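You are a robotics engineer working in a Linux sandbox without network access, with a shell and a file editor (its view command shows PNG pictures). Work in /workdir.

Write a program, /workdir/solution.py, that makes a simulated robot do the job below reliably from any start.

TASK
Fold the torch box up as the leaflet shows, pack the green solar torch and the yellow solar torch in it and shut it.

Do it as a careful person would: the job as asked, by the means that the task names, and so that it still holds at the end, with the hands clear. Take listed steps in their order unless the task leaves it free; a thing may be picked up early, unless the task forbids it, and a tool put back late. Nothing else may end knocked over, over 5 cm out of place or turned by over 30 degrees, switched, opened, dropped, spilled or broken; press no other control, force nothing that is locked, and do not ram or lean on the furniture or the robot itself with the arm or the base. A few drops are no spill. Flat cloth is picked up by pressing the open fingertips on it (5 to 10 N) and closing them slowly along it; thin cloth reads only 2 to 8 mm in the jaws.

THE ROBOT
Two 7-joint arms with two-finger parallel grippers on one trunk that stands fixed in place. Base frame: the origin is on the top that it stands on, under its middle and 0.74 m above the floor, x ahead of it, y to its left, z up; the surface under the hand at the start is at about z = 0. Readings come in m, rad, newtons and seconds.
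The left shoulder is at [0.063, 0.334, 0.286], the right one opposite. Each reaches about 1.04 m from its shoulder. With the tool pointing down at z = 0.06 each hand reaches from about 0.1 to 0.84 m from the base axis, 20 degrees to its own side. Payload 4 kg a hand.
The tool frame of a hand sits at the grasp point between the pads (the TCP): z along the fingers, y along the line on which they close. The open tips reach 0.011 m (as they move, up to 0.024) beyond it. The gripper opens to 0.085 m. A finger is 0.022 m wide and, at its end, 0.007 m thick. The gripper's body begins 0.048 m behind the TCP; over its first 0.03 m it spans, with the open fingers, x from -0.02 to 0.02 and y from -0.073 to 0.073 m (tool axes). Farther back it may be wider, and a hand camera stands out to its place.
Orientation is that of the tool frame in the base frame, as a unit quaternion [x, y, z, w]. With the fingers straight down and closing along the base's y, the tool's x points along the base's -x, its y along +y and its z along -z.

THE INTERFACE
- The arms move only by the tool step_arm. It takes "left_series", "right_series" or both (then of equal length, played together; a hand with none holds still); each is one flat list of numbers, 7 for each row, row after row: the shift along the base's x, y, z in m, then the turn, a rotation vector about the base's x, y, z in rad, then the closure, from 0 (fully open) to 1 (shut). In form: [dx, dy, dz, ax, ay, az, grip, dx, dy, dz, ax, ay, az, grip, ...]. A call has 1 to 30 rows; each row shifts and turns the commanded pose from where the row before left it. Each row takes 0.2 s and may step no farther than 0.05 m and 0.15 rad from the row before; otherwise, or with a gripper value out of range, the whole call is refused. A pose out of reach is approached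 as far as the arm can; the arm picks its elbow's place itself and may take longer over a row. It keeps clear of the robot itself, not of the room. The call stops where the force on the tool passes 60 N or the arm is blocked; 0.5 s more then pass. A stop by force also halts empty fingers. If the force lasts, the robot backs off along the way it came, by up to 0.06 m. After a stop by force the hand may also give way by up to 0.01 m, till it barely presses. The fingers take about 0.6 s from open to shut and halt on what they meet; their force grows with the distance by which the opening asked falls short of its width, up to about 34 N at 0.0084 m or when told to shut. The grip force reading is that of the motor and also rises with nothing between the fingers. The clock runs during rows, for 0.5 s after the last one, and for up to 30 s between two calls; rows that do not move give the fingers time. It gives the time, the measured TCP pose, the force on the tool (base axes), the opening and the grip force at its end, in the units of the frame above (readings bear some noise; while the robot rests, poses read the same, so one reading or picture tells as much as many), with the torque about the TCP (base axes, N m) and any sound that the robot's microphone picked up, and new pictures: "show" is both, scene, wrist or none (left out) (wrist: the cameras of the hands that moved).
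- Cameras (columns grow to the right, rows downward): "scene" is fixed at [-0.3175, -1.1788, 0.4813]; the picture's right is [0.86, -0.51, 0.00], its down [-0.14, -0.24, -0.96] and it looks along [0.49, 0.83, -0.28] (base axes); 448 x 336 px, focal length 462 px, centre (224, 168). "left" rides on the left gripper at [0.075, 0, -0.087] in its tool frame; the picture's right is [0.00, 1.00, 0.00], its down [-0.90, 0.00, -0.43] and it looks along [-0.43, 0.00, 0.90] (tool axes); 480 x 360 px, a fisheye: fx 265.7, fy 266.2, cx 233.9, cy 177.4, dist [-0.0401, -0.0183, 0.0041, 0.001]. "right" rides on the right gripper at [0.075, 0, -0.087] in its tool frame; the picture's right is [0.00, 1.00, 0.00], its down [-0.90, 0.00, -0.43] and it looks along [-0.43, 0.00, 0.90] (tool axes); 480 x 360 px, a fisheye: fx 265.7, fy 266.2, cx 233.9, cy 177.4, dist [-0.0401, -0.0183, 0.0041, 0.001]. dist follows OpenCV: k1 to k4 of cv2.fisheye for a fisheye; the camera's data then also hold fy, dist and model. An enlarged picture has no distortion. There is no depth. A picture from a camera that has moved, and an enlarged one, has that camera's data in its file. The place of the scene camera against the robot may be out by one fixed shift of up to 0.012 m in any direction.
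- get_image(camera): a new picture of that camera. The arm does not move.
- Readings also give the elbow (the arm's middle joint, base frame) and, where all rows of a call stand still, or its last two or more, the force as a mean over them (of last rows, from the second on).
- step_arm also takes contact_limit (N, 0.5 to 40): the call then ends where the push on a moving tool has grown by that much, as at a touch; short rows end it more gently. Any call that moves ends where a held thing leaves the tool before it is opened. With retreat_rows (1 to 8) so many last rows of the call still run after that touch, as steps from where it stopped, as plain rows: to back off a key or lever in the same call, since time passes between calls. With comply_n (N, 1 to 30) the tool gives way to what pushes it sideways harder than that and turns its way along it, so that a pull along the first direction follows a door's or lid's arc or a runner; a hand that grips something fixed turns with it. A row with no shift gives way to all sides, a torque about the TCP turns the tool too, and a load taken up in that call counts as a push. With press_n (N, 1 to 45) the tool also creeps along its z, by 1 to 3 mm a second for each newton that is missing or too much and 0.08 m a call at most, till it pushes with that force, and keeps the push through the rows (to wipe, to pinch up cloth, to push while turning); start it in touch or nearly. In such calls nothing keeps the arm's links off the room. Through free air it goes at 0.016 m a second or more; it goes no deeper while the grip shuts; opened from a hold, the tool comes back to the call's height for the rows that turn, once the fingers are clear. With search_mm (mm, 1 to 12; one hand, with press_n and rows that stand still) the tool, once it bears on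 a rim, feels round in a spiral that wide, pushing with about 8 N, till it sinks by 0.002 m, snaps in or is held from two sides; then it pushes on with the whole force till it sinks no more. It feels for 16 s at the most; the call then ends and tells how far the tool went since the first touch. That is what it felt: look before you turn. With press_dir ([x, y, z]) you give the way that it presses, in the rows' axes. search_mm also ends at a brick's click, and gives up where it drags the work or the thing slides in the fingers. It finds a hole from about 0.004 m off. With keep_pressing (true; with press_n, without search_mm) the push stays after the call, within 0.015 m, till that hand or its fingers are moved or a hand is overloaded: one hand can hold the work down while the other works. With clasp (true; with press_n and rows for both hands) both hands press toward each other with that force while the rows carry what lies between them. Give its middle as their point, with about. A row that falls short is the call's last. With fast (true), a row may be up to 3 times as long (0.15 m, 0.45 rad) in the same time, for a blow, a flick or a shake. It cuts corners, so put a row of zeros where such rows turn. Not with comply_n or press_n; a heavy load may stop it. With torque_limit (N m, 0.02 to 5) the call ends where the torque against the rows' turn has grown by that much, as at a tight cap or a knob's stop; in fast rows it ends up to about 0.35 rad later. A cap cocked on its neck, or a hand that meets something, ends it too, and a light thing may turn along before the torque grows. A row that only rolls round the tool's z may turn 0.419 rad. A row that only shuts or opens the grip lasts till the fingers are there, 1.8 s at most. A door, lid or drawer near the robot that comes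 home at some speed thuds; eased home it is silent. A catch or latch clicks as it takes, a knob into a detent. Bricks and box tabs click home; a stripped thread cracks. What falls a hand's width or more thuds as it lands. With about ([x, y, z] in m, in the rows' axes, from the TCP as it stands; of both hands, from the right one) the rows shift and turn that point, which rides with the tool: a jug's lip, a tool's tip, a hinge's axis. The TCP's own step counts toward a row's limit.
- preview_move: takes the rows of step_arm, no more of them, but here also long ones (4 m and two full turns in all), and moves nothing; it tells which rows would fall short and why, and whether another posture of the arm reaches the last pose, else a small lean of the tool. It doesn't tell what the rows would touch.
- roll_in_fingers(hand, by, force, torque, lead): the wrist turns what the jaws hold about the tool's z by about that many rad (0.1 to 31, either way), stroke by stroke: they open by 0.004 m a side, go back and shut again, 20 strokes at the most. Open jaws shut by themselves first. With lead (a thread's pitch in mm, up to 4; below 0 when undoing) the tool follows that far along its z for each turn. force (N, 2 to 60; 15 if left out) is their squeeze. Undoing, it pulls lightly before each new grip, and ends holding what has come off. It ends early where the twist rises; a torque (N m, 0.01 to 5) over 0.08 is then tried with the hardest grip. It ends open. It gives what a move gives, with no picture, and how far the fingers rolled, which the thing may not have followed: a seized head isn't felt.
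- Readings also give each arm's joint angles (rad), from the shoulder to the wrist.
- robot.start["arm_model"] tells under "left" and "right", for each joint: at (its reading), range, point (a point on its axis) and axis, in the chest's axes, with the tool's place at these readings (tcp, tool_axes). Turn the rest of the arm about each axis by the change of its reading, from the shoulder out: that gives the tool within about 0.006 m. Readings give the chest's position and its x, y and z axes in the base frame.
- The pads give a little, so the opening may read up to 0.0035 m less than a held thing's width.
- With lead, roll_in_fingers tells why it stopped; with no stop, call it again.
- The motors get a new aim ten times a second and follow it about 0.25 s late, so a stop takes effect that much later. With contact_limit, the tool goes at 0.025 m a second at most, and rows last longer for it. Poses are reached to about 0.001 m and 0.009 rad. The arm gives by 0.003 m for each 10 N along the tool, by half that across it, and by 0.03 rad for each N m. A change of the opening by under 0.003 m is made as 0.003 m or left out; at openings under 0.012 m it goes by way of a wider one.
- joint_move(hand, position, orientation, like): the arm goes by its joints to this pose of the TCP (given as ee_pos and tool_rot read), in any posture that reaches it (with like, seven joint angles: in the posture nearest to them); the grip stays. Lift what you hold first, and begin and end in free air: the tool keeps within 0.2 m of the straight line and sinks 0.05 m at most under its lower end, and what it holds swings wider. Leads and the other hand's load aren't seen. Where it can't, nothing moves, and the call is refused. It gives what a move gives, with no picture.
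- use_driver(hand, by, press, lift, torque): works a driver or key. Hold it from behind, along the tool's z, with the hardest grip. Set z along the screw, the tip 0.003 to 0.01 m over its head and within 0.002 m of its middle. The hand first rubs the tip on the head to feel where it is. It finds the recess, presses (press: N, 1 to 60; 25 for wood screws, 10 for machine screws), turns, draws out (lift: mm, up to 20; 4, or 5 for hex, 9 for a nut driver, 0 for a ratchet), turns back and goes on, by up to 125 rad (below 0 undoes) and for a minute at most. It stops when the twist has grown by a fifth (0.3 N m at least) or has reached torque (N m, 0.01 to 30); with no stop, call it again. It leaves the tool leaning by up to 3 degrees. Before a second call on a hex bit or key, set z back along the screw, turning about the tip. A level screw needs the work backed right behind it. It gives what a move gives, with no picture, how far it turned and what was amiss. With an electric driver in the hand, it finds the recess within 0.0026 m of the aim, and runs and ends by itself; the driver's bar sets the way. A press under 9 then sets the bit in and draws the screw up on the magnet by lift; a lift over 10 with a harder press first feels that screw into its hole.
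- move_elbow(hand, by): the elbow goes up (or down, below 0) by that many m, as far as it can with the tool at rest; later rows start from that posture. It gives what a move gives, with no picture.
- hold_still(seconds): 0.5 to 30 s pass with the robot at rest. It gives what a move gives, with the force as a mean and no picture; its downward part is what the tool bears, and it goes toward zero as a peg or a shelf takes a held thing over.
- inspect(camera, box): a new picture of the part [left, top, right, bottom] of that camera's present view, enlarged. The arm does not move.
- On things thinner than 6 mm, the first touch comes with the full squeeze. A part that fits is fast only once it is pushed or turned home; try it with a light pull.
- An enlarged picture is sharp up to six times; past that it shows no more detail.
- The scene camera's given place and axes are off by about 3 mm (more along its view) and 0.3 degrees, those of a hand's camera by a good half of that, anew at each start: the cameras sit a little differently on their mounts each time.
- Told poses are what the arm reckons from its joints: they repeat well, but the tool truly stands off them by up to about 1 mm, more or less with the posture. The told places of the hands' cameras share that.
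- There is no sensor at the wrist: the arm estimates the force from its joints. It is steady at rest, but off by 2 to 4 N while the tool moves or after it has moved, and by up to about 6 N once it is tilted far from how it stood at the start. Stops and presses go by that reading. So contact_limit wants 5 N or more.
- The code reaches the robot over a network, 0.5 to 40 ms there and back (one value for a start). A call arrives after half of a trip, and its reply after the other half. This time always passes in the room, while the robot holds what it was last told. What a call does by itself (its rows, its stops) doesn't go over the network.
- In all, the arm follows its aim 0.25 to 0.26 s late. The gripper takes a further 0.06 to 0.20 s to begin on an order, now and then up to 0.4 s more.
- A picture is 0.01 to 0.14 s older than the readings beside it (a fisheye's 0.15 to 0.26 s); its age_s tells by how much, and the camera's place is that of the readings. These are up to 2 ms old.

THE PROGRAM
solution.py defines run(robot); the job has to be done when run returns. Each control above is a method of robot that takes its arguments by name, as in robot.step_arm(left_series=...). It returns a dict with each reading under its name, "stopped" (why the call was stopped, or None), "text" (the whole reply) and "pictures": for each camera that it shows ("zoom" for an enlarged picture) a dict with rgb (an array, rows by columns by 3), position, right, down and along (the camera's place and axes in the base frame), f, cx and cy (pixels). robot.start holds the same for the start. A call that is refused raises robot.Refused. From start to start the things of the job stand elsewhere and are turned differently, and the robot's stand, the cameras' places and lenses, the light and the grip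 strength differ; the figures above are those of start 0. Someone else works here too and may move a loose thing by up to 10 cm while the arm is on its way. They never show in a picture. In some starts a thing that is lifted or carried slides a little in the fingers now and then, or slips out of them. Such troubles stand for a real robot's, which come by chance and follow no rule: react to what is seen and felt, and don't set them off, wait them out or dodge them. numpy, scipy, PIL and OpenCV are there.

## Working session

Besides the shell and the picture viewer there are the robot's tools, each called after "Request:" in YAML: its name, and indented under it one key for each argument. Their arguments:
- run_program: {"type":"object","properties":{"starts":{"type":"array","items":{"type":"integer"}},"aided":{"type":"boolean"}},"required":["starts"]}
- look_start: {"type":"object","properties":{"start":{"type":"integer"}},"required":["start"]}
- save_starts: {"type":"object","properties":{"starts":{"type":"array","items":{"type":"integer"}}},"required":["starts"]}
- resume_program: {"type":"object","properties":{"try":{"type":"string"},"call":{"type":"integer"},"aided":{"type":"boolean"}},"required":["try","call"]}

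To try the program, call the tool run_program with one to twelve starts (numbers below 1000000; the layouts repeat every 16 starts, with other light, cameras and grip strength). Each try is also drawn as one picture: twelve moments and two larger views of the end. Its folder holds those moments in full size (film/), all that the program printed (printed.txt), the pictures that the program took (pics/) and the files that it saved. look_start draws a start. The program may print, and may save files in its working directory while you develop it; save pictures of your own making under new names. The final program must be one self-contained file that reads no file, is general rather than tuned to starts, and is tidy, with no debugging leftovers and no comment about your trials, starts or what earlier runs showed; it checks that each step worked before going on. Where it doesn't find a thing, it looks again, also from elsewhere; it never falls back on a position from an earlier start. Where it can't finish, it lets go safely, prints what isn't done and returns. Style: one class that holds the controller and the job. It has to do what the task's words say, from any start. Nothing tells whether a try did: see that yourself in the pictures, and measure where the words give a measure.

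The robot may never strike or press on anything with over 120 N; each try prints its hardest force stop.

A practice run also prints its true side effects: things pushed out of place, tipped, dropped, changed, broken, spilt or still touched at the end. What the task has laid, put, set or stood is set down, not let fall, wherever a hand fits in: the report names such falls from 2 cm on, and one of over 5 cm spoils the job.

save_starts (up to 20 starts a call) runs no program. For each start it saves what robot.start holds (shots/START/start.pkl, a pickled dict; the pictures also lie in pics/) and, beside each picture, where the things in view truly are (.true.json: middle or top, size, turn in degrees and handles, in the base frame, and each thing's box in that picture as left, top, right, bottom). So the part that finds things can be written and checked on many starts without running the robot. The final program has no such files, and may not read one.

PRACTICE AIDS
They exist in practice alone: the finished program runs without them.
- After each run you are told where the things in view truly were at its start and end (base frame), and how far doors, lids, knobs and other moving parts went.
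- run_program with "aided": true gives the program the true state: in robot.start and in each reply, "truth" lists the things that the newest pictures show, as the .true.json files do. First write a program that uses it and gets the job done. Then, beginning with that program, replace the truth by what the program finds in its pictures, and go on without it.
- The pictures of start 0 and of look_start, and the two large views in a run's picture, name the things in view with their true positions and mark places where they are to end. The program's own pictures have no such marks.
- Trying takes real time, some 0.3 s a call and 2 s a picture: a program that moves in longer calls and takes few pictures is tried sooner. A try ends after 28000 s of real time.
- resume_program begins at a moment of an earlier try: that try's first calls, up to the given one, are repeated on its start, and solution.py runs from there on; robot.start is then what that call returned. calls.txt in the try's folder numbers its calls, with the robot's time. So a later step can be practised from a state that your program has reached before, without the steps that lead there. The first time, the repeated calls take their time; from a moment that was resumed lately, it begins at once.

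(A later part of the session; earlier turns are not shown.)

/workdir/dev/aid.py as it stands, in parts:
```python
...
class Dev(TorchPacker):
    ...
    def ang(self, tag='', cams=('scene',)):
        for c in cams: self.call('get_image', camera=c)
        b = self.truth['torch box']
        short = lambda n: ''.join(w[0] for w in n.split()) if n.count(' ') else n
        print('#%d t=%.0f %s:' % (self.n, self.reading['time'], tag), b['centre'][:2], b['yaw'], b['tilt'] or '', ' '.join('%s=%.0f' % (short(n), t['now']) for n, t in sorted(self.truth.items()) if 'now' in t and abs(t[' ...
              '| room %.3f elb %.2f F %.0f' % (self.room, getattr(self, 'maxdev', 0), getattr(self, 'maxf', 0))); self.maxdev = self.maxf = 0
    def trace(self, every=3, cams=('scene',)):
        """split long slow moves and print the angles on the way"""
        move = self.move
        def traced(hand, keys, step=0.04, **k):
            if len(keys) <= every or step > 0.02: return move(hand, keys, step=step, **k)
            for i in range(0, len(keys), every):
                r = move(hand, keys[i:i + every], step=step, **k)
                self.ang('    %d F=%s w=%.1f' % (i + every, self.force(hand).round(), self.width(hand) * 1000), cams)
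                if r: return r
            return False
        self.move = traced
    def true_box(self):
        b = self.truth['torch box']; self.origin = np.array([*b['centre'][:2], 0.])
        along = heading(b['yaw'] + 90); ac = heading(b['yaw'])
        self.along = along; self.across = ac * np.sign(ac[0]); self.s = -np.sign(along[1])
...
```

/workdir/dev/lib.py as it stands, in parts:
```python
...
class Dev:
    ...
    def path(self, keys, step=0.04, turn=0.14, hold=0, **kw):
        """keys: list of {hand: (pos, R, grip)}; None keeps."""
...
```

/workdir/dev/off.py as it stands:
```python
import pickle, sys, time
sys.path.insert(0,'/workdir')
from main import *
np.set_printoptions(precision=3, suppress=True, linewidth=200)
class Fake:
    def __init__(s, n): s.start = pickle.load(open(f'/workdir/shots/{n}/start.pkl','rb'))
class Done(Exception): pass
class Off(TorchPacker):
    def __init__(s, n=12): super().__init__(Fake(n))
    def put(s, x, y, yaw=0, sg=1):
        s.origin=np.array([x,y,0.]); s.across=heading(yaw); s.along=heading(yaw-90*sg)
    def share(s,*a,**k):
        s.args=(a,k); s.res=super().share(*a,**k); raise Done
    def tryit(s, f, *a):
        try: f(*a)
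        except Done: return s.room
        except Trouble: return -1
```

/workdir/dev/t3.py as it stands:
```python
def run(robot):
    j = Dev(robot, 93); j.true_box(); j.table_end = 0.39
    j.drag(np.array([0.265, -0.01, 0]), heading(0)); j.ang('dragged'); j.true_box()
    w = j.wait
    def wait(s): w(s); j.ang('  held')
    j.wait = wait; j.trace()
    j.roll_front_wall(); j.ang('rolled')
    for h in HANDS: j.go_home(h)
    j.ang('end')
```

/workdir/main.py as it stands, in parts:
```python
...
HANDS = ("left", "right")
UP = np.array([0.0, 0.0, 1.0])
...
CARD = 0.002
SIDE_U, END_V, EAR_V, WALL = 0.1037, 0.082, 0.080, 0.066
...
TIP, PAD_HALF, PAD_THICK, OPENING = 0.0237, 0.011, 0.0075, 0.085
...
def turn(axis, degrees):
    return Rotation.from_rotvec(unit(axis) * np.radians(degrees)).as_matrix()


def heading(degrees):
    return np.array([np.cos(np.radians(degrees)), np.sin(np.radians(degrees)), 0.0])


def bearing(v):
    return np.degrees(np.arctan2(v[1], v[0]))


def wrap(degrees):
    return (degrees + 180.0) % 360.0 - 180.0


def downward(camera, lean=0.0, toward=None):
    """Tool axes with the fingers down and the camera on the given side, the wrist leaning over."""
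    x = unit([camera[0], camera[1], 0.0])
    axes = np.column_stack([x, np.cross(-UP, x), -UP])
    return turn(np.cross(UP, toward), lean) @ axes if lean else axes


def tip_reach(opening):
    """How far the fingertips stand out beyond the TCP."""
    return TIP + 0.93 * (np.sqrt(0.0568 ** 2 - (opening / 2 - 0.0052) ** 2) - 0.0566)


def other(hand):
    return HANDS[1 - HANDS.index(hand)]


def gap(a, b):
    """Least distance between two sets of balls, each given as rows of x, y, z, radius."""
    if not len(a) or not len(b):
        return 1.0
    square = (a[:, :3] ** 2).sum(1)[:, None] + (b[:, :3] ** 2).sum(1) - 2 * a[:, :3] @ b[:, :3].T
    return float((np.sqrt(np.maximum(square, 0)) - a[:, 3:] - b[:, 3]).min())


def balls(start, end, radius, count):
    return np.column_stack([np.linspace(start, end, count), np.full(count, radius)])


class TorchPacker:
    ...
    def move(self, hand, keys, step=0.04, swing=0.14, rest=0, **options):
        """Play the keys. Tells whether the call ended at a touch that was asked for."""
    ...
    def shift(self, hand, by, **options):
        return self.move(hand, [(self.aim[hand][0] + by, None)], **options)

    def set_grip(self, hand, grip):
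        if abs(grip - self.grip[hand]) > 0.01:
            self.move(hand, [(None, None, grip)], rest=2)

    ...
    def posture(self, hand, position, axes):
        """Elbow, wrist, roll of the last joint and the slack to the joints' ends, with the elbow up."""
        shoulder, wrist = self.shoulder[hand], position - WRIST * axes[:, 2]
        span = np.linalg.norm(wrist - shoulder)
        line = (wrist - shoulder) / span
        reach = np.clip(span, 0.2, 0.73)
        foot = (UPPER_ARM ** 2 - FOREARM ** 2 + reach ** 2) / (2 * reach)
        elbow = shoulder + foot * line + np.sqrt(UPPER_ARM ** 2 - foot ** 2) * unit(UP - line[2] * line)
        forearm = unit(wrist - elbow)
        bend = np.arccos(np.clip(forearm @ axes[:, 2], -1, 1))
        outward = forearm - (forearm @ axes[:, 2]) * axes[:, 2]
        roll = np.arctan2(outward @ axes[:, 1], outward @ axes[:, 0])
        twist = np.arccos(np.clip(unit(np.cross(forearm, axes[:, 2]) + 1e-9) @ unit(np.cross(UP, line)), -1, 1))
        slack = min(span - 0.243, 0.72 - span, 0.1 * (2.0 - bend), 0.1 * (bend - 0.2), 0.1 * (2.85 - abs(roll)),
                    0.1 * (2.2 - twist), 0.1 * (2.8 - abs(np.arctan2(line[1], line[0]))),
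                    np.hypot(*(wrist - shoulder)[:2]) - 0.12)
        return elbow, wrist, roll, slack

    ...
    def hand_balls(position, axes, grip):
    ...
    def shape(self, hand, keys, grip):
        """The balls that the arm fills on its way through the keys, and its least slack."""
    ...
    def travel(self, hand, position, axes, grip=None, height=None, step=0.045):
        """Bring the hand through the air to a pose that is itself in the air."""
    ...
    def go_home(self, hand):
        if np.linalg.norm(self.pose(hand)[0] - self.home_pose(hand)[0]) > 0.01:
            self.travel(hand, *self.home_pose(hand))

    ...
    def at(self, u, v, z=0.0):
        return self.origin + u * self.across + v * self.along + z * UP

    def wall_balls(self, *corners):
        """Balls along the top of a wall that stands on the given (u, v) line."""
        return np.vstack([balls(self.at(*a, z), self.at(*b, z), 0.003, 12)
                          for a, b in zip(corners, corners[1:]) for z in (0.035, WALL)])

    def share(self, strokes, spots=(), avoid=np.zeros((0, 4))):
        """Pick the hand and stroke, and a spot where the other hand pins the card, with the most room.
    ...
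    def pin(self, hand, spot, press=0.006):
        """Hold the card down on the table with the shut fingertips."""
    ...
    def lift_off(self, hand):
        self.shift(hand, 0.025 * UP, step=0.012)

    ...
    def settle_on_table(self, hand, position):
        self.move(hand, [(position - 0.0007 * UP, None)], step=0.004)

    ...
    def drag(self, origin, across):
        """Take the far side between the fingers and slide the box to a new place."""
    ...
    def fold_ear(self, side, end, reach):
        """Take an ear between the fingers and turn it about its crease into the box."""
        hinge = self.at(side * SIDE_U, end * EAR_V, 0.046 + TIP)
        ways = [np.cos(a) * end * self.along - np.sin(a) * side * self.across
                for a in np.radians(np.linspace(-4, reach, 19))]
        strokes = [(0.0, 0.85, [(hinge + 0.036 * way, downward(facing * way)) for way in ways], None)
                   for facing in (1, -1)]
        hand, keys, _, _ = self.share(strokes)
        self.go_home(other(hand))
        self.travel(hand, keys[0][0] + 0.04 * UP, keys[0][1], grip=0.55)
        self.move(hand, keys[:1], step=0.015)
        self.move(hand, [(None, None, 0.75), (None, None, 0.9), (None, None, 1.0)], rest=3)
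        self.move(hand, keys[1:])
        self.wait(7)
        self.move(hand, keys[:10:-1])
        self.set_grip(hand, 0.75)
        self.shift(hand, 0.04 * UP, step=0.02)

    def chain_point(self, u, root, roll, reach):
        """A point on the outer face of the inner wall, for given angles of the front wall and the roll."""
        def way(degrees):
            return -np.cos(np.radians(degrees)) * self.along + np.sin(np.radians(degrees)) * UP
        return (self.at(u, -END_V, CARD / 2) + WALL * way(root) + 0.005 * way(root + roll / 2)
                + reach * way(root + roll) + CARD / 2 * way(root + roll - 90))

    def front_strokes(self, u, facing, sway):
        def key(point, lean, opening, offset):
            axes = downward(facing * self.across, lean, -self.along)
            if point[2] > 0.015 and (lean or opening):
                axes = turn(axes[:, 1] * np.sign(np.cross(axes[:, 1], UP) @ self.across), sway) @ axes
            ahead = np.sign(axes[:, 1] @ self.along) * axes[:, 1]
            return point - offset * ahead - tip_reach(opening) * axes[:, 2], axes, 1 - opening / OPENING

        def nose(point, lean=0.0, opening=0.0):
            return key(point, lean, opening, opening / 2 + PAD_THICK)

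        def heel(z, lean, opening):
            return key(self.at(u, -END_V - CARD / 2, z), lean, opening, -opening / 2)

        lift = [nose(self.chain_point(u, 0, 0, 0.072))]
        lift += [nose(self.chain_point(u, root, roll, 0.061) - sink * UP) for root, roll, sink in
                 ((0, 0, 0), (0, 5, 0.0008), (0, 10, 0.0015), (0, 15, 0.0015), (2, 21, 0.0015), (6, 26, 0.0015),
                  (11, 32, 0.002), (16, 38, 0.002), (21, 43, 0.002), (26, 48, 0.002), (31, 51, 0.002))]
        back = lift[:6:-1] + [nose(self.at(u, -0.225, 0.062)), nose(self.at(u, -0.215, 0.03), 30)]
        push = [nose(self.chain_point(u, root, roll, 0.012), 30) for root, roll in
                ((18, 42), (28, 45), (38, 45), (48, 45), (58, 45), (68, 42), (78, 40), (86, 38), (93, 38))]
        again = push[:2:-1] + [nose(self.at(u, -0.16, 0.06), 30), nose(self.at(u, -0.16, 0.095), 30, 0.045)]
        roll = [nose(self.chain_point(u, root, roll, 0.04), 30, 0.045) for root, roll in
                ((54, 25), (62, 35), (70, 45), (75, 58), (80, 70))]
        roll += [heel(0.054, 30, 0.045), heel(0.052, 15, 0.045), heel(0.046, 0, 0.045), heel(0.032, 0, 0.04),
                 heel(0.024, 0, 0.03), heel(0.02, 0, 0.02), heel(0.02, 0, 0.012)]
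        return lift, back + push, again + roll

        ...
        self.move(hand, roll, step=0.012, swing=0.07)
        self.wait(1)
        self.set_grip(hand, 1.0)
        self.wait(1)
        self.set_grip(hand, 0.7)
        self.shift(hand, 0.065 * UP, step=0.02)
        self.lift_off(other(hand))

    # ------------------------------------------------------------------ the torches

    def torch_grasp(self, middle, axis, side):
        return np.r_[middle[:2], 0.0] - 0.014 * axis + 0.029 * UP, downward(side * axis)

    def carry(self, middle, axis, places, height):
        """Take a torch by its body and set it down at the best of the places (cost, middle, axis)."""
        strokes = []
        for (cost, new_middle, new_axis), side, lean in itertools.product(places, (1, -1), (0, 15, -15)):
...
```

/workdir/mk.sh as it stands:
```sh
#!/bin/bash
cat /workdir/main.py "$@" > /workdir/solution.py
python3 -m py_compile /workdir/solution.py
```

```bash
cd /workdir && cat > /tmp/a.py <<'E'
import sys; sys.path.insert(0,'/workdir/dev')
from off import *
j=Off(); j.put(0.265,-0.06); j.tryit(j.roll_front_wall)
(strokes,spots,avoid),_=j.args
for c,g,keys,parts in strokes[:12]:
    print(round(c,4),[round(j.shape('left',p,1.0)[1],3) for p in parts], round(j.shape('left',keys,1.0)[1],3), keys[-8][1][:,2])
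keys=strokes[8][2]; F=j.shape('left',keys,1.0)[0]
for cam in (0,90,180,270):
  for lean in [(0,UP)]+[(25,heading(a)) for a in (0,-45,-90,-135)]:
    axes=downward(heading(cam),*lean); p=j.at(0,0.055,CARD+0.004)-TIP*axes[:,2]
    f,s=j.shape('right',[(p,axes),(p+0.1*UP,axes)],1.0)
    print(cam,lean[0],round(bearing(lean[1])),'slack %.3f wall %.3f gap %.3f'%(s,gap(j.hand_balls(p,axes,1.0),avoid),gap(f,F)))
E
python3 /tmp/a.py
```

```text
0.0 [np.float64(-0.008), np.float64(-0.036), np.float64(-0.022)] -0.036 [ 0.    -0.5   -0.866]
0.0024 [np.float64(-0.008), np.float64(0.02), np.float64(0.038)] -0.008 [-0.208 -0.489 -0.847]
0.0048 [np.float64(-0.008), np.float64(0.02), np.float64(0.064)] -0.008 [-0.407 -0.457 -0.791]
0.0 [np.float64(-0.008), -1.0, -1.0] -1.0 [ 0.    -0.5   -0.866]
0.0024 [np.float64(-0.008), -1.0, -1.0] -1.0 [-0.208 -0.489 -0.847]
0.0048 [np.float64(-0.008), -1.0, -1.0] -1.0 [-0.407 -0.457 -0.791]
0.001 [np.float64(-0.003), np.float64(-0.016), np.float64(-0.004)] -0.016 [ 0.    -0.5   -0.866]
0.0034 [np.float64(-0.003), np.float64(0.023), np.float64(0.041)] -0.003 [-0.208 -0.489 -0.847]
0.0058 [np.float64(-0.003), np.float64(0.023), np.float64(0.067)] -0.003 [-0.407 -0.457 -0.791]
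0.001 [np.float64(-0.003), -1.0, -1.0] -1.0 [ 0.    -0.5   -0.866]
0.0034 [np.float64(-0.003), -1.0, -1.0] -1.0 [-0.208 -0.489 -0.847]
0.0058 [np.float64(-0.003), -1.0, -1.0] -1.0 [-0.407 -0.457 -0.791]
0 0 0 slack 0.005 wall 0.023 gap 0.014
0 25 0 slack 0.061 wall -0.006 gap -0.005
0 25 -45 slack 0.035 wall -0.000 gap 0.019
0 25 -90 slack -0.024 wall 0.021 gap 0.043
0 25 -135 slack -0.091 wall 0.001 gap 0.053
90 0 0 slack 0.005 wall 0.015 gap 0.000
90 25 0 slack 0.061 wall 0.003 gap -0.037
90 25 -45 slack 0.035 wall -0.015 gap -0.014
90 25 -90 slack -1.000 wall -0.008 gap 0.029
90 25 -135 slack -0.091 wall -0.015 gap 0.052
180 0 0 slack 0.005 wall 0.023 gap 0.014
180 25 0 slack 0.000 wall -0.006 gap -0.005
180 25 -45 slack -0.022 wall 0.001 gap 0.019
180 25 -90 slack -0.024 wall 0.021 gap 0.043
180 25 -135 slack -0.091 wall -0.000 gap 0.053
270 0 0 slack 0.005 wall 0.015 gap 0.027
270 25 0 slack 0.061 wall 0.003 gap 0.006
270 25 -45 slack 0.035 wall -0.015 gap 0.045
270 25 -90 slack -0.024 wall -0.008 gap 0.058
270 25 -135 slack -0.091 wall -0.015 gap 0.059
```

```bash
cd /workdir && python3 - <<'E'
s=open('main.py').read()
a=s.index("        outward = forearm - (forearm"); b=s.index("        return elbow, wrist, roll, slack")
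s=s[:a]+'''        camera = axes[:, 0] + axes[2, 0] * (axes[:, 2] - UP) / (1 - axes[2, 2])
        roll = np.radians(wrap(bearing(camera) - bearing(line)))
        slack = min(span - 0.243, 0.72 - span, 0.1 * (2.0 - bend), 0.1 * (2.85 - abs(roll)),
                    0.1 * (2.8 - abs(np.arctan2(line[1], line[0]))), np.hypot(*(wrist - shoulder)[:2]) - 0.14)
'''+s[b:]
open('main.py','w').write(s)
E
cat > /tmp/a.py <<'E'
import sys; sys.path.insert(0,'/workdir/dev')
from off import *
axes=downward(heading(40),30,heading(100)); print(axes[:, 0] + axes[2, 0] * (axes[:, 2] - UP) / (1 - axes[2, 2]), heading(40))
j=Off()
for x in (0.22,0.24,0.265):
  for yaw in (0,-12):
    out=[]
    for y in (0.03,0,-0.03,-0.06,-0.09,-0.12,-0.16,-0.2):
        j.put(x,y,yaw); r=j.tryit(j.roll_front_wall); out.append('%.2f:%.3f%s'%(y,r,j.res[0][0] if r>0 else ''))
    print(x,yaw,out)
j.put(0.265,-0.05); j.tryit(j.roll_front_wall); print(j.res[3], j.res[1][-1])
E
python3 /tmp/a.py
```

```text
[0.766 0.643 0.   ] [0.766 0.643 0.   ]
0.22 0 ['0.03:-1.000', '0.00:-1.000', '-0.03:0.004r', '-0.06:0.010r', '-0.09:0.021l', '-0.12:0.031l', '-0.16:0.018l', '-0.20:0.017l']
0.22 -12 ['0.03:0.002l', '0.00:0.013l', '-0.03:0.027l', '-0.06:0.027l', '-0.09:0.021l', '-0.12:0.032l', '-0.16:0.031l', '-0.20:0.021l']
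0.24 0 ['0.03:-1.000', '0.00:-1.000', '-0.03:0.002r', '-0.06:0.016l', '-0.09:0.032l', '-0.12:0.031l', '-0.16:0.017l', '-0.20:0.018l']
0.24 -12 ['0.03:0.021l', '0.00:0.027l', '-0.03:0.027l', '-0.06:0.027l', '-0.09:0.030l', '-0.12:0.031l', '-0.16:0.031l', '-0.20:0.021l']
0.265 0 ['0.03:-1.000', '0.00:0.007l', '-0.03:0.020l', '-0.06:0.031l', '-0.09:0.031l', '-0.12:0.031l', '-0.16:0.020l', '-0.20:0.021l']
0.265 -12 ['0.03:0.032l', '0.00:0.031l', '-0.03:0.027l', '-0.06:0.029l', '-0.09:0.031l', '-0.12:0.031l', '-0.16:0.031l', '-0.20:0.021l']
(array([ 0.228, -0.083,  0.029]), array([[-0.953,  0.047,  0.299],
       [-0.047,  0.953, -0.299],
       [-0.299, -0.299, -0.906]])) (array([0.29 , 0.027, 0.043]), array([[ 0.978,  0.   , -0.208],
       [ 0.   , -1.   ,  0.   ],
       [-0.208,  0.   , -0.978]]), 0.8588235294117648)
```

```bash
cd /workdir && sed -i 's/\[0.265, -0.01, 0\]/[0.255, -0.08, 0]/' dev/t3.py && ./mk.sh dev/aid.py dev/t3.py
```

```text
(no output)
```

Request:
resume_program:
  try: "runs/016_start12"
  call: 93
  aided: true

```text
start 12: the program ran to its end; ended at 322 s after 66 calls; force stops 0; side effects: none; picture: runs/018_start12/film.png
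truly, at the start (base frame, m): torch box middle [0.244, -0.089, 0.001], turned 166.0 degrees; green solar torch middle [0.254, -0.553, 0.024], turned 120.0 degrees; torch box inside top [0.244, -0.091, 0.002], turned 166.0 degrees; yellow solar torch middle [0.245, 0.199, 0.024], turned 86.0 degrees; torch box left front ear middle [0.403, -0.016, 0.001], turned to -0.0 degrees (shut 90.0, open 0.0); torch box left side middle [0.377, -0.122, 0.001], turned to -0.0 degrees (shut 90.0, open 0.0); torch box front wall middle [0.272, 0.023, 0.001], turned to -0.0 degrees (shut 90.0, open 0.0); torch box wall top middle [0.28, 0.057, 0.001], turned to -0.0 degrees (shut 90.0, open 0.0); solar lid middle [0.167, -0.95, 0.005], turned 90.0 degrees; torch box inner wall middle [0.288, 0.091, 0.001], turned to -0.0 degrees (shut 90.0, open 0.0); torch box left back ear middle [0.351, -0.228, 0.001], turned to 0.0 degrees (shut 90.0, open 0.0); torch box back wall middle [0.217, -0.201, 0.001], turned to -0.0 degrees (shut 90.0, open 0.0); mirror cone middle [0.037, -0.95, 0.009], turned 90.0 degrees; torch box right front ear middle [0.138, 0.049, 0.001], turned to -0.0 degrees (shut 90.0, open 0.0); torch box right side middle [0.112, -0.057, 0.001], turned to -0.0 degrees (shut 90.0, open 0.0); torch box left lid wing middle [0.312, -0.344, 0.001], turned to 0.0 degrees (shut 90.0, open 0.0)
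truly, at the end (base frame, m): torch box middle [0.254, -0.078, 0.001], turned 180.0 degrees; green solar torch middle [0.254, -0.553, 0.024], turned 120.0 degrees; torch box inside top [0.254, -0.08, 0.002], turned 180.0 degrees; yellow solar torch middle [0.193, -0.7, 0.024], turned 90.0 degrees; torch box left lid wing middle [0.379, -0.31, 0.001], turned to 0.0 degrees (shut 90.0, open 0.0); torch box lid middle [0.253, -0.305, 0.001], turned to -0.1 degrees (shut 90.0, open 0.0); torch box left back ear middle [0.33, -0.163, 0.035], turned to 80.6 degrees (shut 90.0, open 0.0); torch box lid flap middle [0.253, -0.413, 0.001], turned to 0.1 degrees (shut 90.0, open 0.0); torch box back wall middle [0.254, -0.194, 0.001], turned to 0.0 degrees (shut 90.0, open 0.0); torch box right back ear middle [0.178, -0.162, 0.035], turned to 81.6 degrees (shut 90.0, open 0.0); torch box right lid wing middle [0.127, -0.309, 0.001], turned to 0.4 degrees (shut 90.0, open 0.0); torch box left side middle [0.359, -0.079, 0.034], turned to 87.1 degrees (shut 90.0, open 0.0); torch box inner wall middle [0.255, 0.107, 0.001], turned to -0.0 degrees (shut 90.0, open 0.0); torch box wall top middle [0.255, 0.072, 0.001], turned to -0.0 degrees (shut 90.0, open 0.0); torch box right side middle [0.149, -0.078, 0.034], turned to 87.6 degrees (shut 90.0, open 0.0); torch box left front ear middle [0.331, 0.008, 0.035], turned to 77.1 degrees (shut 90.0, open 0.0)
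truly, parts that move: torch box left front ear turns from 90 (shut) to 0 (open) degrees: -0 at the start, -0 to 77.2 on the way, 77.1 at the end; torch box left side turns from 90 (shut) to 0 (open) degrees: -0 at the start, -0 to 89.8 on the way, 87.1 at the end; torch box front wall turns from 90 (shut) to 0 (open) degrees: -0 at the start, -0 to 0.2 on the way, 0 at the end; torch box wall top turns from 90 (shut) to 0 (open) degrees: -0 at the start, -0 to -0 on the way, -0 at the end; torch box inner wall turns from 90 (shut) to 0 (open) degrees: -0 at the start, -0 to -0 on the way, -0 at the end; torch box left back ear turns from 90 (shut) to 0 (open) degrees: 0 at the start, 0 to 80.7 on the way, 80.6 at the end; torch box back wall turns from 90 (shut) to 0 (open) degrees: -0 at the start, -0.2 to 0.1 on the way, 0 at the end; torch box right front ear turns from 90 (shut) to 0 (open) degrees: -0 at the start, -0 to 76.5 on the way, 76.3 at the end
 lfe=77 ls=87 rbe=82 rfe=76 rs=88 | room 0.031 elb 0.05 F 2
#116 t=272     12 F=[1. 1. 0.] w=0.0: [0.254, -0.079] 180.0  lbe=81 lfe=77 ls=87 rbe=82 rfe=76 rs=88 | room 0.031 elb 0.05 F 2
#118 t=276   held: [0.254, -0.079] 180.0  lbe=81 lfe=77 ls=87 rbe=82 rfe=76 rs=88 | room 0.031 elb 0.00 F 0
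#120 t=277     3 F=[ 1. -0.  1.] w=0.0: [0.254, -0.079] 180.0  lbe=81 lfe=77 ls=87 rbe=82 rfe=76 rs=88 | room 0.031 elb 0.05 F 2
#122 t=279     6 F=[ 1. -1.  0.] w=0.0: [0.254, -0.079] 180.0  lbe=81 lfe=77 ls=87 rbe=82 rfe=76 rs=88 | room 0.031 elb 0.05 F 1
#124 t=281     9 F=[2. 1. 1.] w=0.0: [0.254, -0.079] 180.0  lbe=81 lfe=77 ls=87 rbe=82 rfe=76 rs=88 | room 0.031 elb 0.18 F 2
#126 t=283     12 F=[0. 1. 0.] w=0.0: [0.254, -0.079] 180.0  lbe=81 lfe=77 ls=87 rbe=82 rfe=76 rs=88 | room 0.031 elb 0.18 F 1
#128 t=284     15 F=[0. 0. 1.] w=0.0: [0.254, -0.079] 180.0  lbe=81 lfe=77 ls=87 rbe=82 rfe=76 rs=88 | room 0.031 elb 0.18 F 1
#130 t=284     18 F=[1. 1. 0.] w=0.0: [0.254, -0.079] 180.0  lbe=81 lfe=77 ls=87 rbe=82 rfe=76 rs=88 | room 0.031 elb 0.18 F 1
#132 t=292   held: [0.254, -0.078] 180.0  lbe=81 lfe=77 ls=87 rbe=82 rfe=76 rs=88 | room 0.031 elb 0.00 F 0
#134 t=293     3 F=[ 1. -2.  1.] w=0.0: [0.254, -0.078] 180.0  lbe=81 lfe=77 ls=87 rbe=82 rfe=76 rs=88 | room 0.031 elb 0.18 F 2
#136 t=295     6 F=[ 0. -0.  1.] w=0.0: [0.254, -0.078] 180.0  lbe=81 lfe=77 ls=87 rbe=82 rfe=76 rs=88 | room 0.031 elb 0.19 F 1
#138 t=297     9 F=[1. 1. 0.] w=45.4: [0.254, -0.078] 180.0  lbe=81 lfe=77 ls=87 rbe=82 rfe=76 rs=88 | room 0.031 elb 0.19 F 2
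#140 t=299     12 F=[1. 1. 1.] w=45.4: [0.254, -0.078] 180.0  lbe=81 lfe=77 ls=87 rbe=82 rfe=76 rs=88 | room 0.031 elb 0.18 F 2
#142 t=301     15 F=[2. 1. 2.] w=45.4: [0.254, -0.078] 180.0  lbe=81 lfe=77 ls=87 rbe=82 rfe=76 rs=88 | room 0.031 elb 0.11 F 3
#144 t=303     18 F=[-0. -0.  2.] w=30.4: [0.254, -0.078] 180.0  lbe=81 lfe=77 ls=87 rbe=82 rfe=76 rs=88 | room 0.031 elb 0.08 F 2
#146 t=304     21 F=[ 0. -1.  1.] w=12.5: [0.254, -0.078] 180.0  lbe=81 lfe=77 ls=87 rbe=82 rfe=76 rs=88 | room 0.031 elb 0.08 F 1
#148 t=305   held: [0.254, -0.078] 180.0  lbe=81 lfe=77 ls=87 rbe=82 rfe=76 rs=88 | room 0.031 elb 0.00 F 0
#151 t=308   held: [0.254, -0.078] 180.0  lbe=81 lfe=77 ls=87 rbe=82 rfe=76 rs=88 | room 0.031 elb 0.08 F 1
#155 t=312 rolled: [0.254, -0.078] 180.0  lbe=81 lfe=77 ls=87 rbe=82 rfe=76 rs=88 | room 0.031 elb 0.08 F 3
#159 t=322 end: [0.254, -0.078] 180.0  lbe=81 lfe=77 ls=87 rbe=82 rfe=76 rs=88 | room 0.031 elb 0.01 F 2
```

```bash
cd /workdir && head -8 runs/018_start12/printed.txt; ls runs/018_start12/film; python3 - <<'E'
import cv2
im=cv2.imread('/workdir/start0/pics/000_left.png'); cv2.imwrite('/workdir/a.png',cv2.resize(im[150:360,40:440],None,fx=2.5,fy=2.5,interpolation=cv2.INTER_CUBIC))
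E
```

```text
#101 t=246 dragged: [0.254, -0.079] 180.0  lbe=81 lfe=77 ls=87 rbe=82 rfe=76 rs=88 | room 0.117 elb 0.10 F 2
#110 t=268     3 F=[0. 0. 1.] w=0.0: [0.254, -0.079] 180.0  lbe=81 lfe=77 ls=87 rbe=82 rfe=76 rs=88 | room 0.031 elb 0.08 F 16
#112 t=270     6 F=[ 0. -0.  1.] w=0.0: [0.254, -0.079] 180.0  lbe=81 lfe=77 ls=87 rbe=82 rfe=76 rs=88 | room 0.031 elb 0.05 F 1
#114 t=271     9 F=[1. 1. 1.] w=0.0: [0.254, -0.079] 180.0  lbe=81 lfe=77 ls=87 rbe=82 rfe=76 rs=88 | room 0.031 elb 0.05 F 2
#116 t=272     12 F=[1. 1. 0.] w=0.0: [0.254, -0.079] 180.0  lbe=81 lfe=77 ls=87 rbe=82 rfe=76 rs=88 | room 0.031 elb 0.05 F 2
#118 t=276   held: [0.254, -0.079] 180.0  lbe=81 lfe=77 ls=87 rbe=82 rfe=76 rs=88 | room 0.031 elb 0.00 F 0
#120 t=277     3 F=[ 1. -0.  1.] w=0.0: [0.254, -0.079] 180.0  lbe=81 lfe=77 ls=87 rbe=82 rfe=76 rs=88 | room 0.031 elb 0.05 F 2
#122 t=279     6 F=[ 1. -1.  0.] w=0.0: [0.254, -0.079] 180.0  lbe=81 lfe=77 ls=87 rbe=82 rfe=76 rs=88 | room 0.031 elb 0.05 F 1
00_231s.png
01_246s.png
02_268s.png
03_272s.png
04_277s.png
05_283s.png
06_284s.png
07_295s.png
08_299s.png
09_304s.png
10_308s.png
11_322s.png
```

View /workdir/a.png

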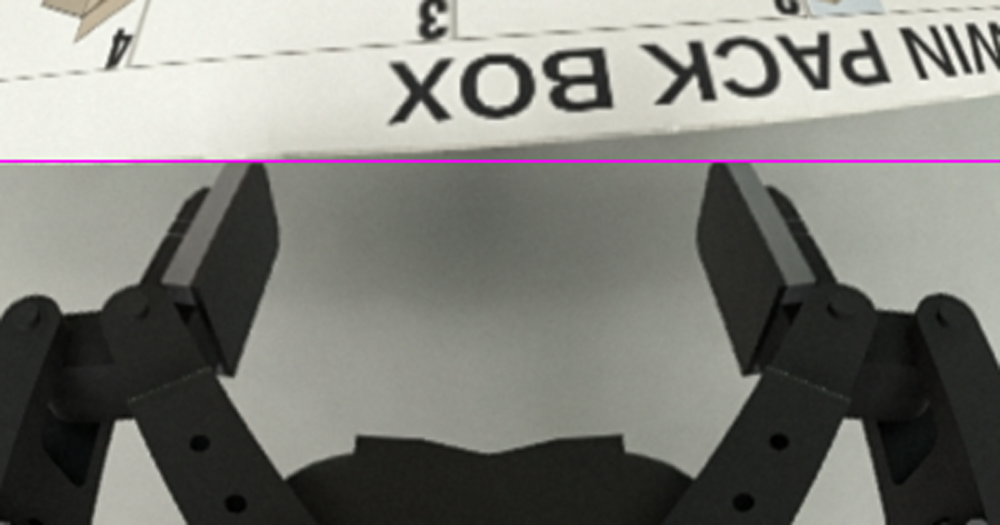

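```bash
cd /workdir && python3 - <<'E'
s=open('main.py').read()
a=s.index("    def front_strokes("); b=s.index("    # ------------------------------------------------------------------ the torches")
s=s[:a]+'''    def front_strokes(self, u, first, second, sway):
        """Lift the far edge of the inner wall, push the front wall upright, then roll the wall over."""
        def swayed(axes):
            return turn(np.cross(UP, self.across), sway) @ axes

        def nose(point, lean=0.0):
            axes = downward(first * self.along, lean, -self.along)
            axes = swayed(axes) if lean else axes
            return point - axes @ [first * PAD_HALF, 0, TIP], axes, 1.0

        def fork(point, lean, opening, offset):
            axes = swayed(downward(second * self.across, lean, -self.along))
            ahead = np.sign(axes[:, 1] @ self.along) * axes[:, 1]
            return point - offset * ahead - tip_reach(opening) * axes[:, 2], axes, 1 - opening / OPENING

        lift = [nose(self.chain_point(u, 0, 0, 0.072))]
        lift += [nose(self.chain_point(u, root, roll, 0.061) - sink * UP) for root, roll, sink in
                 ((0, 0, 0), (0, 5, 0.0008), (0, 10, 0.0015), (0, 15, 0.0015), (2, 21, 0.0015), (6, 26, 0.0015),
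                  (11, 32, 0.002), (16, 38, 0.002), (21, 43, 0.002), (26, 48, 0.002), (31, 51, 0.002))]
        push = lift[:7:-1] + [nose(self.at(u, -0.225, 0.062)), nose(self.at(u, -0.205, 0.03), 30)]
        push += [nose(self.chain_point(u, root, roll, 0.012), 30) for root, roll in
                 ((18, 42), (28, 45), (38, 45), (48, 45), (58, 45), (68, 42), (78, 40), (86, 38), (93, 38))]
        roll = push[:-5:-1] + [nose(self.at(u, -0.165, 0.06), 30), fork(self.at(u, -0.16, 0.095), 30, 0.045, 0.03)]
        roll += [fork(self.chain_point(u, root, roll, 0.04), 30, 0.045, 0.03) for root, roll in
                 ((54, 25), (62, 35), (70, 45), (75, 58), (80, 70))]
        roll += [fork(self.at(u, -END_V - CARD / 2, z), lean, opening, -opening / 2) for z, lean, opening in
                 ((0.054, 30, 0.045), (0.052, 15, 0.045), (0.046, 0, 0.045), (0.032, 0, 0.04),
                  (0.024, 0, 0.03), (0.02, 0, 0.02), (0.02, 0, 0.012))]
        return lift, push, roll

    def roll_front_wall(self):
        strokes = []
        for u, first, second, sway in itertools.product((0, 0.02, -0.02), (1, -1), (1, -1), (0, 12)):
            parts = self.front_strokes(u, first, second, sway)
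            strokes.append((0.05 * abs(u) + 0.0004 * sway, 1.0, sum(parts, []), parts))
        spots = [(0.02 * v, u, v) for u in (0, -0.03, 0.03) for v in (0.02, 0.04, 0.055)]
        avoid = np.vstack([self.wall_balls((s * 0.045, -0.09), (s * SIDE_U, -EAR_V), (s * SIDE_U, EAR_V), (s * 0.045, 0.09))
                           for s in (1, -1)])
        hand, _, (lift, push, roll), spot = self.share(strokes, spots, avoid)
        self.pin(other(hand), spot, press=0.007)
        self.travel(hand, lift[0][0] + 0.008 * UP, lift[0][1], grip=1.0)
        self.settle_on_table(hand, lift[0][0])
        self.move(hand, lift[1:2], step=0.003)
        self.move(hand, lift[2:], step=0.01)
        self.wait(3)
        self.move(hand, push, step=0.015)
        self.wait(7)
        self.move(hand, roll, step=0.012, swing=0.1)
        self.wait(1)
        self.set_grip(hand, 1.0)
        self.wait(1)
        self.set_grip(hand, 0.7)
        self.shift(hand, 0.065 * UP, step=0.02)
        self.lift_off(other(hand))

'''+s[b:]
open('main.py','w').write(s)
s=open('dev/aid.py').read()
a=s.index("        print('#%d t=%.0f"); b=s.index("    def trace(")
s=s[:a]+'''        now = {short(n): round(t['now']) for n, t in sorted(self.truth.items()) if 'now' in t}
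        now['box'] = (*b['centre'][:2], b['yaw'], b['tilt'])
        last = getattr(self, 'last', {}); self.last = now
        print('#%d %s:' % (self.n, tag), ' '.join('%s=%s' % (n, v) for n, v in now.items() if v != last.get(n, 0)),
              '' if tag.startswith(' ') else '| t=%.0f room %.3f elb %.2f F %.0f' % (self.reading['time'], self.room, getattr(self, 'maxdev', 0), getattr(self, 'maxf', 0)))
        if not tag.startswith(' '): self.maxdev = self.maxf = 0
'''+s[b:]
open('dev/aid.py','w').write(s)
E
cat > dev/t3.py <<'E'
def run(robot):
    j = Dev(robot, 101); j.true_box(); j.table_end = 0.39
    w = j.wait
    def wait(s): w(s); j.ang('  held')
    j.wait = wait; j.trace()
    j.roll_front_wall(); j.ang('rolled')
    for h in HANDS: j.go_home(h)
    j.ang('end')
E
./mk.sh dev/aid.py dev/t3.py
```

```text
(no output)
```

Request:
resume_program:
  try: "runs/018_start12"
  call: 101
  aided: true

```text
start 12: the program crashed; ended at 305 s after 39 calls; force stops 1, the hardest at 69 N; side effects: twin box is still touched; twin box roll is still touched; twin box inner is still touched; picture: runs/019_start12/film.png
truly, at the start (base frame, m): torch box middle [0.244, -0.089, 0.001], turned 166.0 degrees; green solar torch middle [0.254, -0.553, 0.024], turned 120.0 degrees; torch box inside top [0.244, -0.091, 0.002], turned 166.0 degrees; yellow solar torch middle [0.245, 0.199, 0.024], turned 86.0 degrees; torch box left front ear middle [0.403, -0.016, 0.001], turned to -0.0 degrees (shut 90.0, open 0.0); torch box left side middle [0.377, -0.122, 0.001], turned to -0.0 degrees (shut 90.0, open 0.0); torch box front wall middle [0.272, 0.023, 0.001], turned to -0.0 degrees (shut 90.0, open 0.0); torch box wall top middle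 [0.28, 0.057, 0.001], turned to -0.0 degrees (shut 90.0, open 0.0); solar lid middle [0.167, -0.95, 0.005], turned 90.0 degrees; torch box inner wall middle [0.288, 0.091, 0.001], turned to -0.0 degrees (shut 90.0, open 0.0); torch box left back ear middle [0.351, -0.228, 0.001], turned to 0.0 degrees (shut 90.0, open 0.0); torch box back wall middle [0.217, -0.201, 0.001], turned to -0.0 degrees (shut 90.0, open 0.0); mirror cone middle [0.037, -0.95, 0.009], turned 90.0 degrees; torch box right front ear middle [0.138, 0.049, 0.001], turned to -0.0 degrees (shut 90.0, open 0.0); torch box right side middle [0.112, -0.057, 0.001], turned to -0.0 degrees (shut 90.0, open 0.0); torch box left lid wing middle [0.312, -0.344, 0.001], turned to 0.0 degrees (shut 90.0, open 0.0)
truly, at the end (base frame, m): torch box middle [0.254, -0.081, 0.001], turned 179.0 degrees; green solar torch middle [0.254, -0.553, 0.024], turned 120.0 degrees; torch box inside top [0.254, -0.082, 0.002], turned 179.0 degrees; yellow solar torch middle [0.193, -0.7, 0.024], turned 90.0 degrees; torch box inner wall middle [0.256, -0.016, 0.094], turned to 9.5 degrees (shut 90.0, open 0.0); torch box wall top middle [0.256, 0.008, 0.069], turned to 41.2 degrees (shut 90.0, open 0.0); torch box front wall middle [0.256, 0.005, 0.034], turned to 83.2 degrees (shut 90.0, open 0.0); torch box right side middle [0.143, -0.079, 0.033], turned to 77.1 degrees (shut 90.0, open 0.0); torch box left front ear middle [0.338, -0.002, 0.039], turned to 87.8 degrees (shut 90.0, open 0.0); torch box right back ear middle [0.17, -0.163, 0.039], turned to 81.5 degrees (shut 90.0, open 0.0); torch box back wall middle [0.252, -0.196, 0.001], turned to 0.0 degrees (shut 90.0, open 0.0); torch box right front ear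 middle [0.174, 0.002, 0.04], turned to 87.8 degrees (shut 90.0, open 0.0); torch box left side middle [0.365, -0.083, 0.033], turned to 77.5 degrees (shut 90.0, open 0.0); torch box left back ear middle [0.335, -0.167, 0.039], turned to 80.6 degrees (shut 90.0, open 0.0); torch box lid middle [0.25, -0.308, 0.001], turned to -0.0 degrees (shut 90.0, open 0.0); torch box right lid wing middle [0.124, -0.309, 0.001], turned to 0.5 degrees (shut 90.0, open 0.0)
truly, parts that move: torch box left front ear turns from 90 (shut) to 0 (open) degrees: -0 at the start, -0 to 105.1 on the way, 87.8 at the end; torch box left side turns from 90 (shut) to 0 (open) degrees: -0 at the start, -0 to 89.8 on the way, 77.5 at the end; torch box front wall turns from 90 (shut) to 0 (open) degrees: -0 at the start, -0 to 93 on the way, 83.2 at the end; torch box wall top turns from 90 (shut) to 0 (open) degrees: -0 at the start, -0 to 41.5 on the way, 41.2 at the end; torch box inner wall turns from 90 (shut) to 0 (open) degrees: -0 at the start, -6.3 to 16.7 on the way, 9.5 at the end; torch box left back ear turns from 90 (shut) to 0 (open) degrees: 0 at the start, 0 to 80.7 on the way, 80.6 at the end; torch box back wall turns from 90 (shut) to 0 (open) degrees: -0 at the start, -0.2 to 0.1 on the way, 0 at the end; torch box right front ear turns from 90 (shut) to 0 (open) degrees: -0 at the start, -0 to 104.2 on the way, 87.8 at the end
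#111     3 F=[3. 7. 2.] w=0.0: fw=1 iw=5 lbe=81 lfe=77 ls=87 rbe=82 rfe=76 rs=88 wt=5 box=(0.254, -0.079, 180.0, 0) 
#113     6 F=[0. 4. 2.] w=0.0: fw=5 iw=16 wt=24 
#115     9 F=[1. 2. 1.] w=0.0: fw=21 iw=17 rs=87 wt=39 
#117     12 F=[-1.  1.  2.] w=0.0: fw=26 iw=16 ls=86 rs=85 wt=42 
#119   held:  
#121     3 F=[ 1. -0.  2.] w=0.0: fw=17 iw=13 wt=36 
#123     6 F=[1. 0. 2.] w=0.0: fw=10 iw=5 wt=20 
#125     9 F=[2. 2. 1.] w=0.0: fw=38 iw=9 lfe=79 ls=83 rfe=78 rs=83 wt=31 
#127     12 F=[-0.  2. -0.] w=0.0: fw=69 iw=7 lfe=85 ls=79 rfe=85 rs=79 wt=26 
#129     15 F=[ 1. 15.  7.] w=0.0: fw=93 iw=-6 lfe=105 rfe=104 wt=17 
#131   held: box=(0.254, -0.08, 179.0, 0) 
#133     3 F=[1. 1. 1.] w=0.0: fw=81 iw=0 lfe=87 rfe=87 rs=78 wt=18 
#135     6 F=[0. 1. 0.] w=45.1: fw=51 lfe=79 rfe=79 
#137     9 F=[1. 2. 2.] w=45.1: fw=77 iw=2 lfe=86 ls=78 rfe=86 rs=77 wt=23 
#139     12 F=[-6. 24. 19.] w=49.3: fw=85 iw=6 lfe=88 rfe=88 wt=37 
Traceback (most recent call last):
  File "solution.py", line 597, in run
    j.roll_front_wall(); j.ang('rolled')
    ~~~~~~~~~~~~~~~~~^^
  File "solution.py", line 502, in roll_front_wall
    self.move(hand, roll, step=0.012, swing=0.1)
    ~~~~~~~~~^^^^^^^^^^^^^^^^^^^^^^^^^^^^^^^^^^^
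  File "solution.py", line 576, in traced
    r = move(hand, keys[i:i + every], step=step, **k)
  File "solution.py", line 140, in move
    raise Trouble(f"the {hand} hand was {reply['stopped']}")
<run_path>.Trouble: the left hand was stopped in row 6 (left hand): the force on the tool passed its limit at 69 N (the readings are from after the stop); the commanded pose is now the measured one
```

```bash
cd /workdir && ls runs/019_start12/pics | tail -20 | tr '\n' ' '; python3 - <<'E'
import cv2,glob,numpy as np
fs=sorted(glob.glob('/workdir/runs/019_start12/pics/*scene.png'))[-8:]+sorted(glob.glob('/workdir/runs/019_start12/film/*'))[-1:]
ims=[cv2.resize(cv2.resize(cv2.imread(f),(448,336))[90:210,190:350],None,fx=2.6,fy=2.6,interpolation=cv2.INTER_CUBIC) for f in fs]
cv2.imwrite('/workdir/a.png',np.vstack([np.hstack(ims[i:i+3]) for i in (0,3,6)]))
E
```

```text
153_scene.json 153_scene.png 155_scene.json 155_scene.png 157_scene.json 157_scene.png 159_scene.json 159_scene.png 161_scene.json 161_scene.png 163_scene.json 163_scene.png 165_scene.json 165_scene.png 167_scene.json 167_scene.png 169_scene.json 169_scene.png 171_scene.json 171_scene.png 
```

View /workdir/a.png

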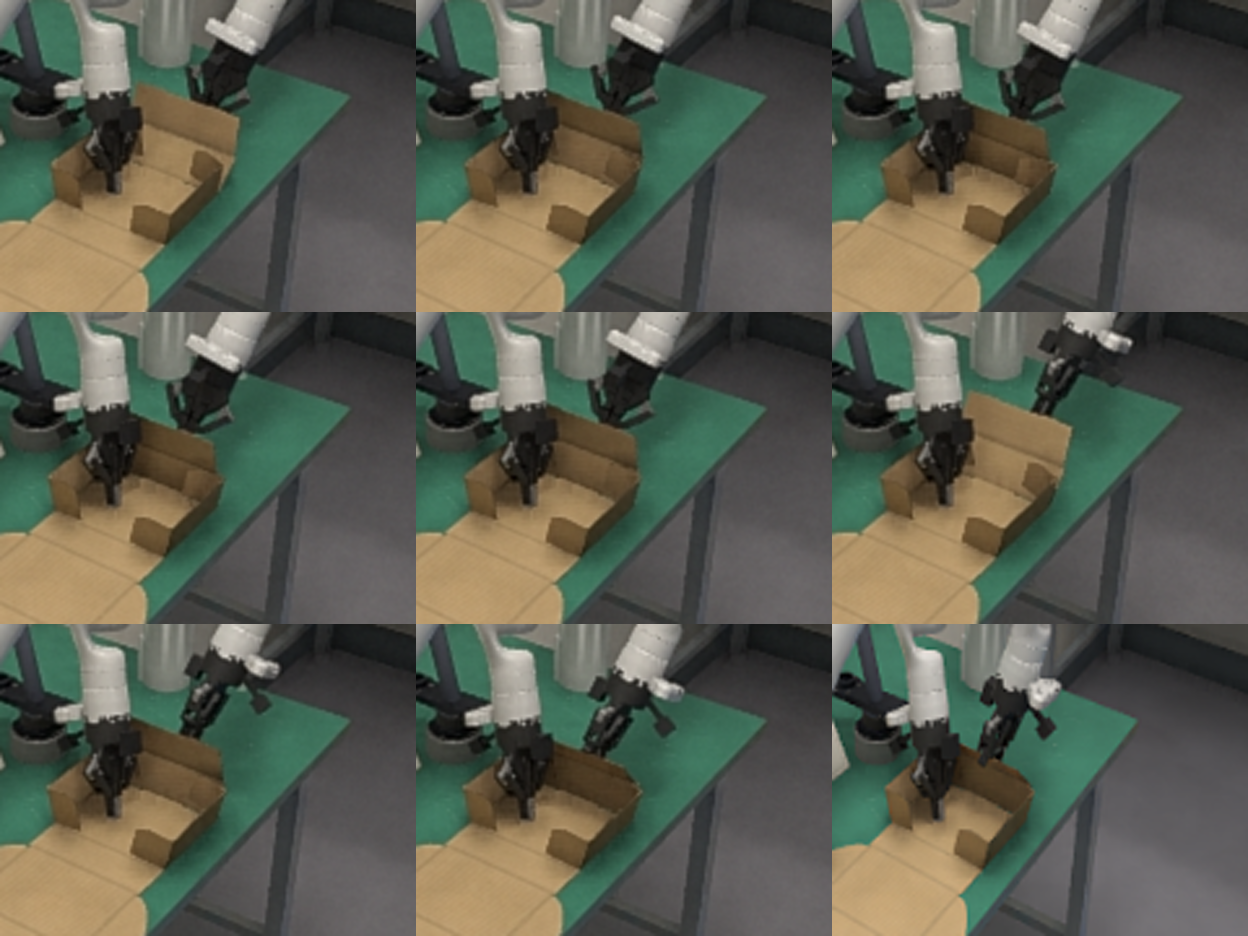

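```bash
cd /workdir && python3 - <<'E'
s=open('main.py').read()
s=s.replace('''                           for s in (1, -1)])
        hand, _, (lift''','''                           for s in (1, -1)]
                          + [balls(self.chain_point(-0.1, 90, roll, 0.072), self.chain_point(0.1, 90, roll, 0.072), 0.02, 11)
                             for roll in range(30, 150, 15)])
        hand, _, (lift''')
s=s.replace("(86, 38), (93, 38))]","(85, 36), (91, 32))]")
s=s.replace("(hinge + 0.036 * way, downward","(hinge + 0.042 * way, downward")
open('main.py','w').write(s)
E
cat > dev/t3.py <<'E'
def run(robot):
    j = Dev(robot, 48); j.true_box(); j.table_end = 0.39
    for end in (1, -1):
        for side in (1, -1):
            j.fold_ear(side, end, 148); j.ang('ear'); j.true_box()
    j.drag(np.array([0.255, -0.08, 0]), heading(0)); j.ang('dragged'); j.true_box()
    w = j.wait
    def wait(s): w(s); j.ang('  held')
    j.wait = wait; j.trace()
    j.roll_front_wall(); j.ang('rolled')
    for h in HANDS: j.go_home(h)
    j.ang('end')
E
./mk.sh dev/aid.py dev/t3.py
```

```text
(no output)
```

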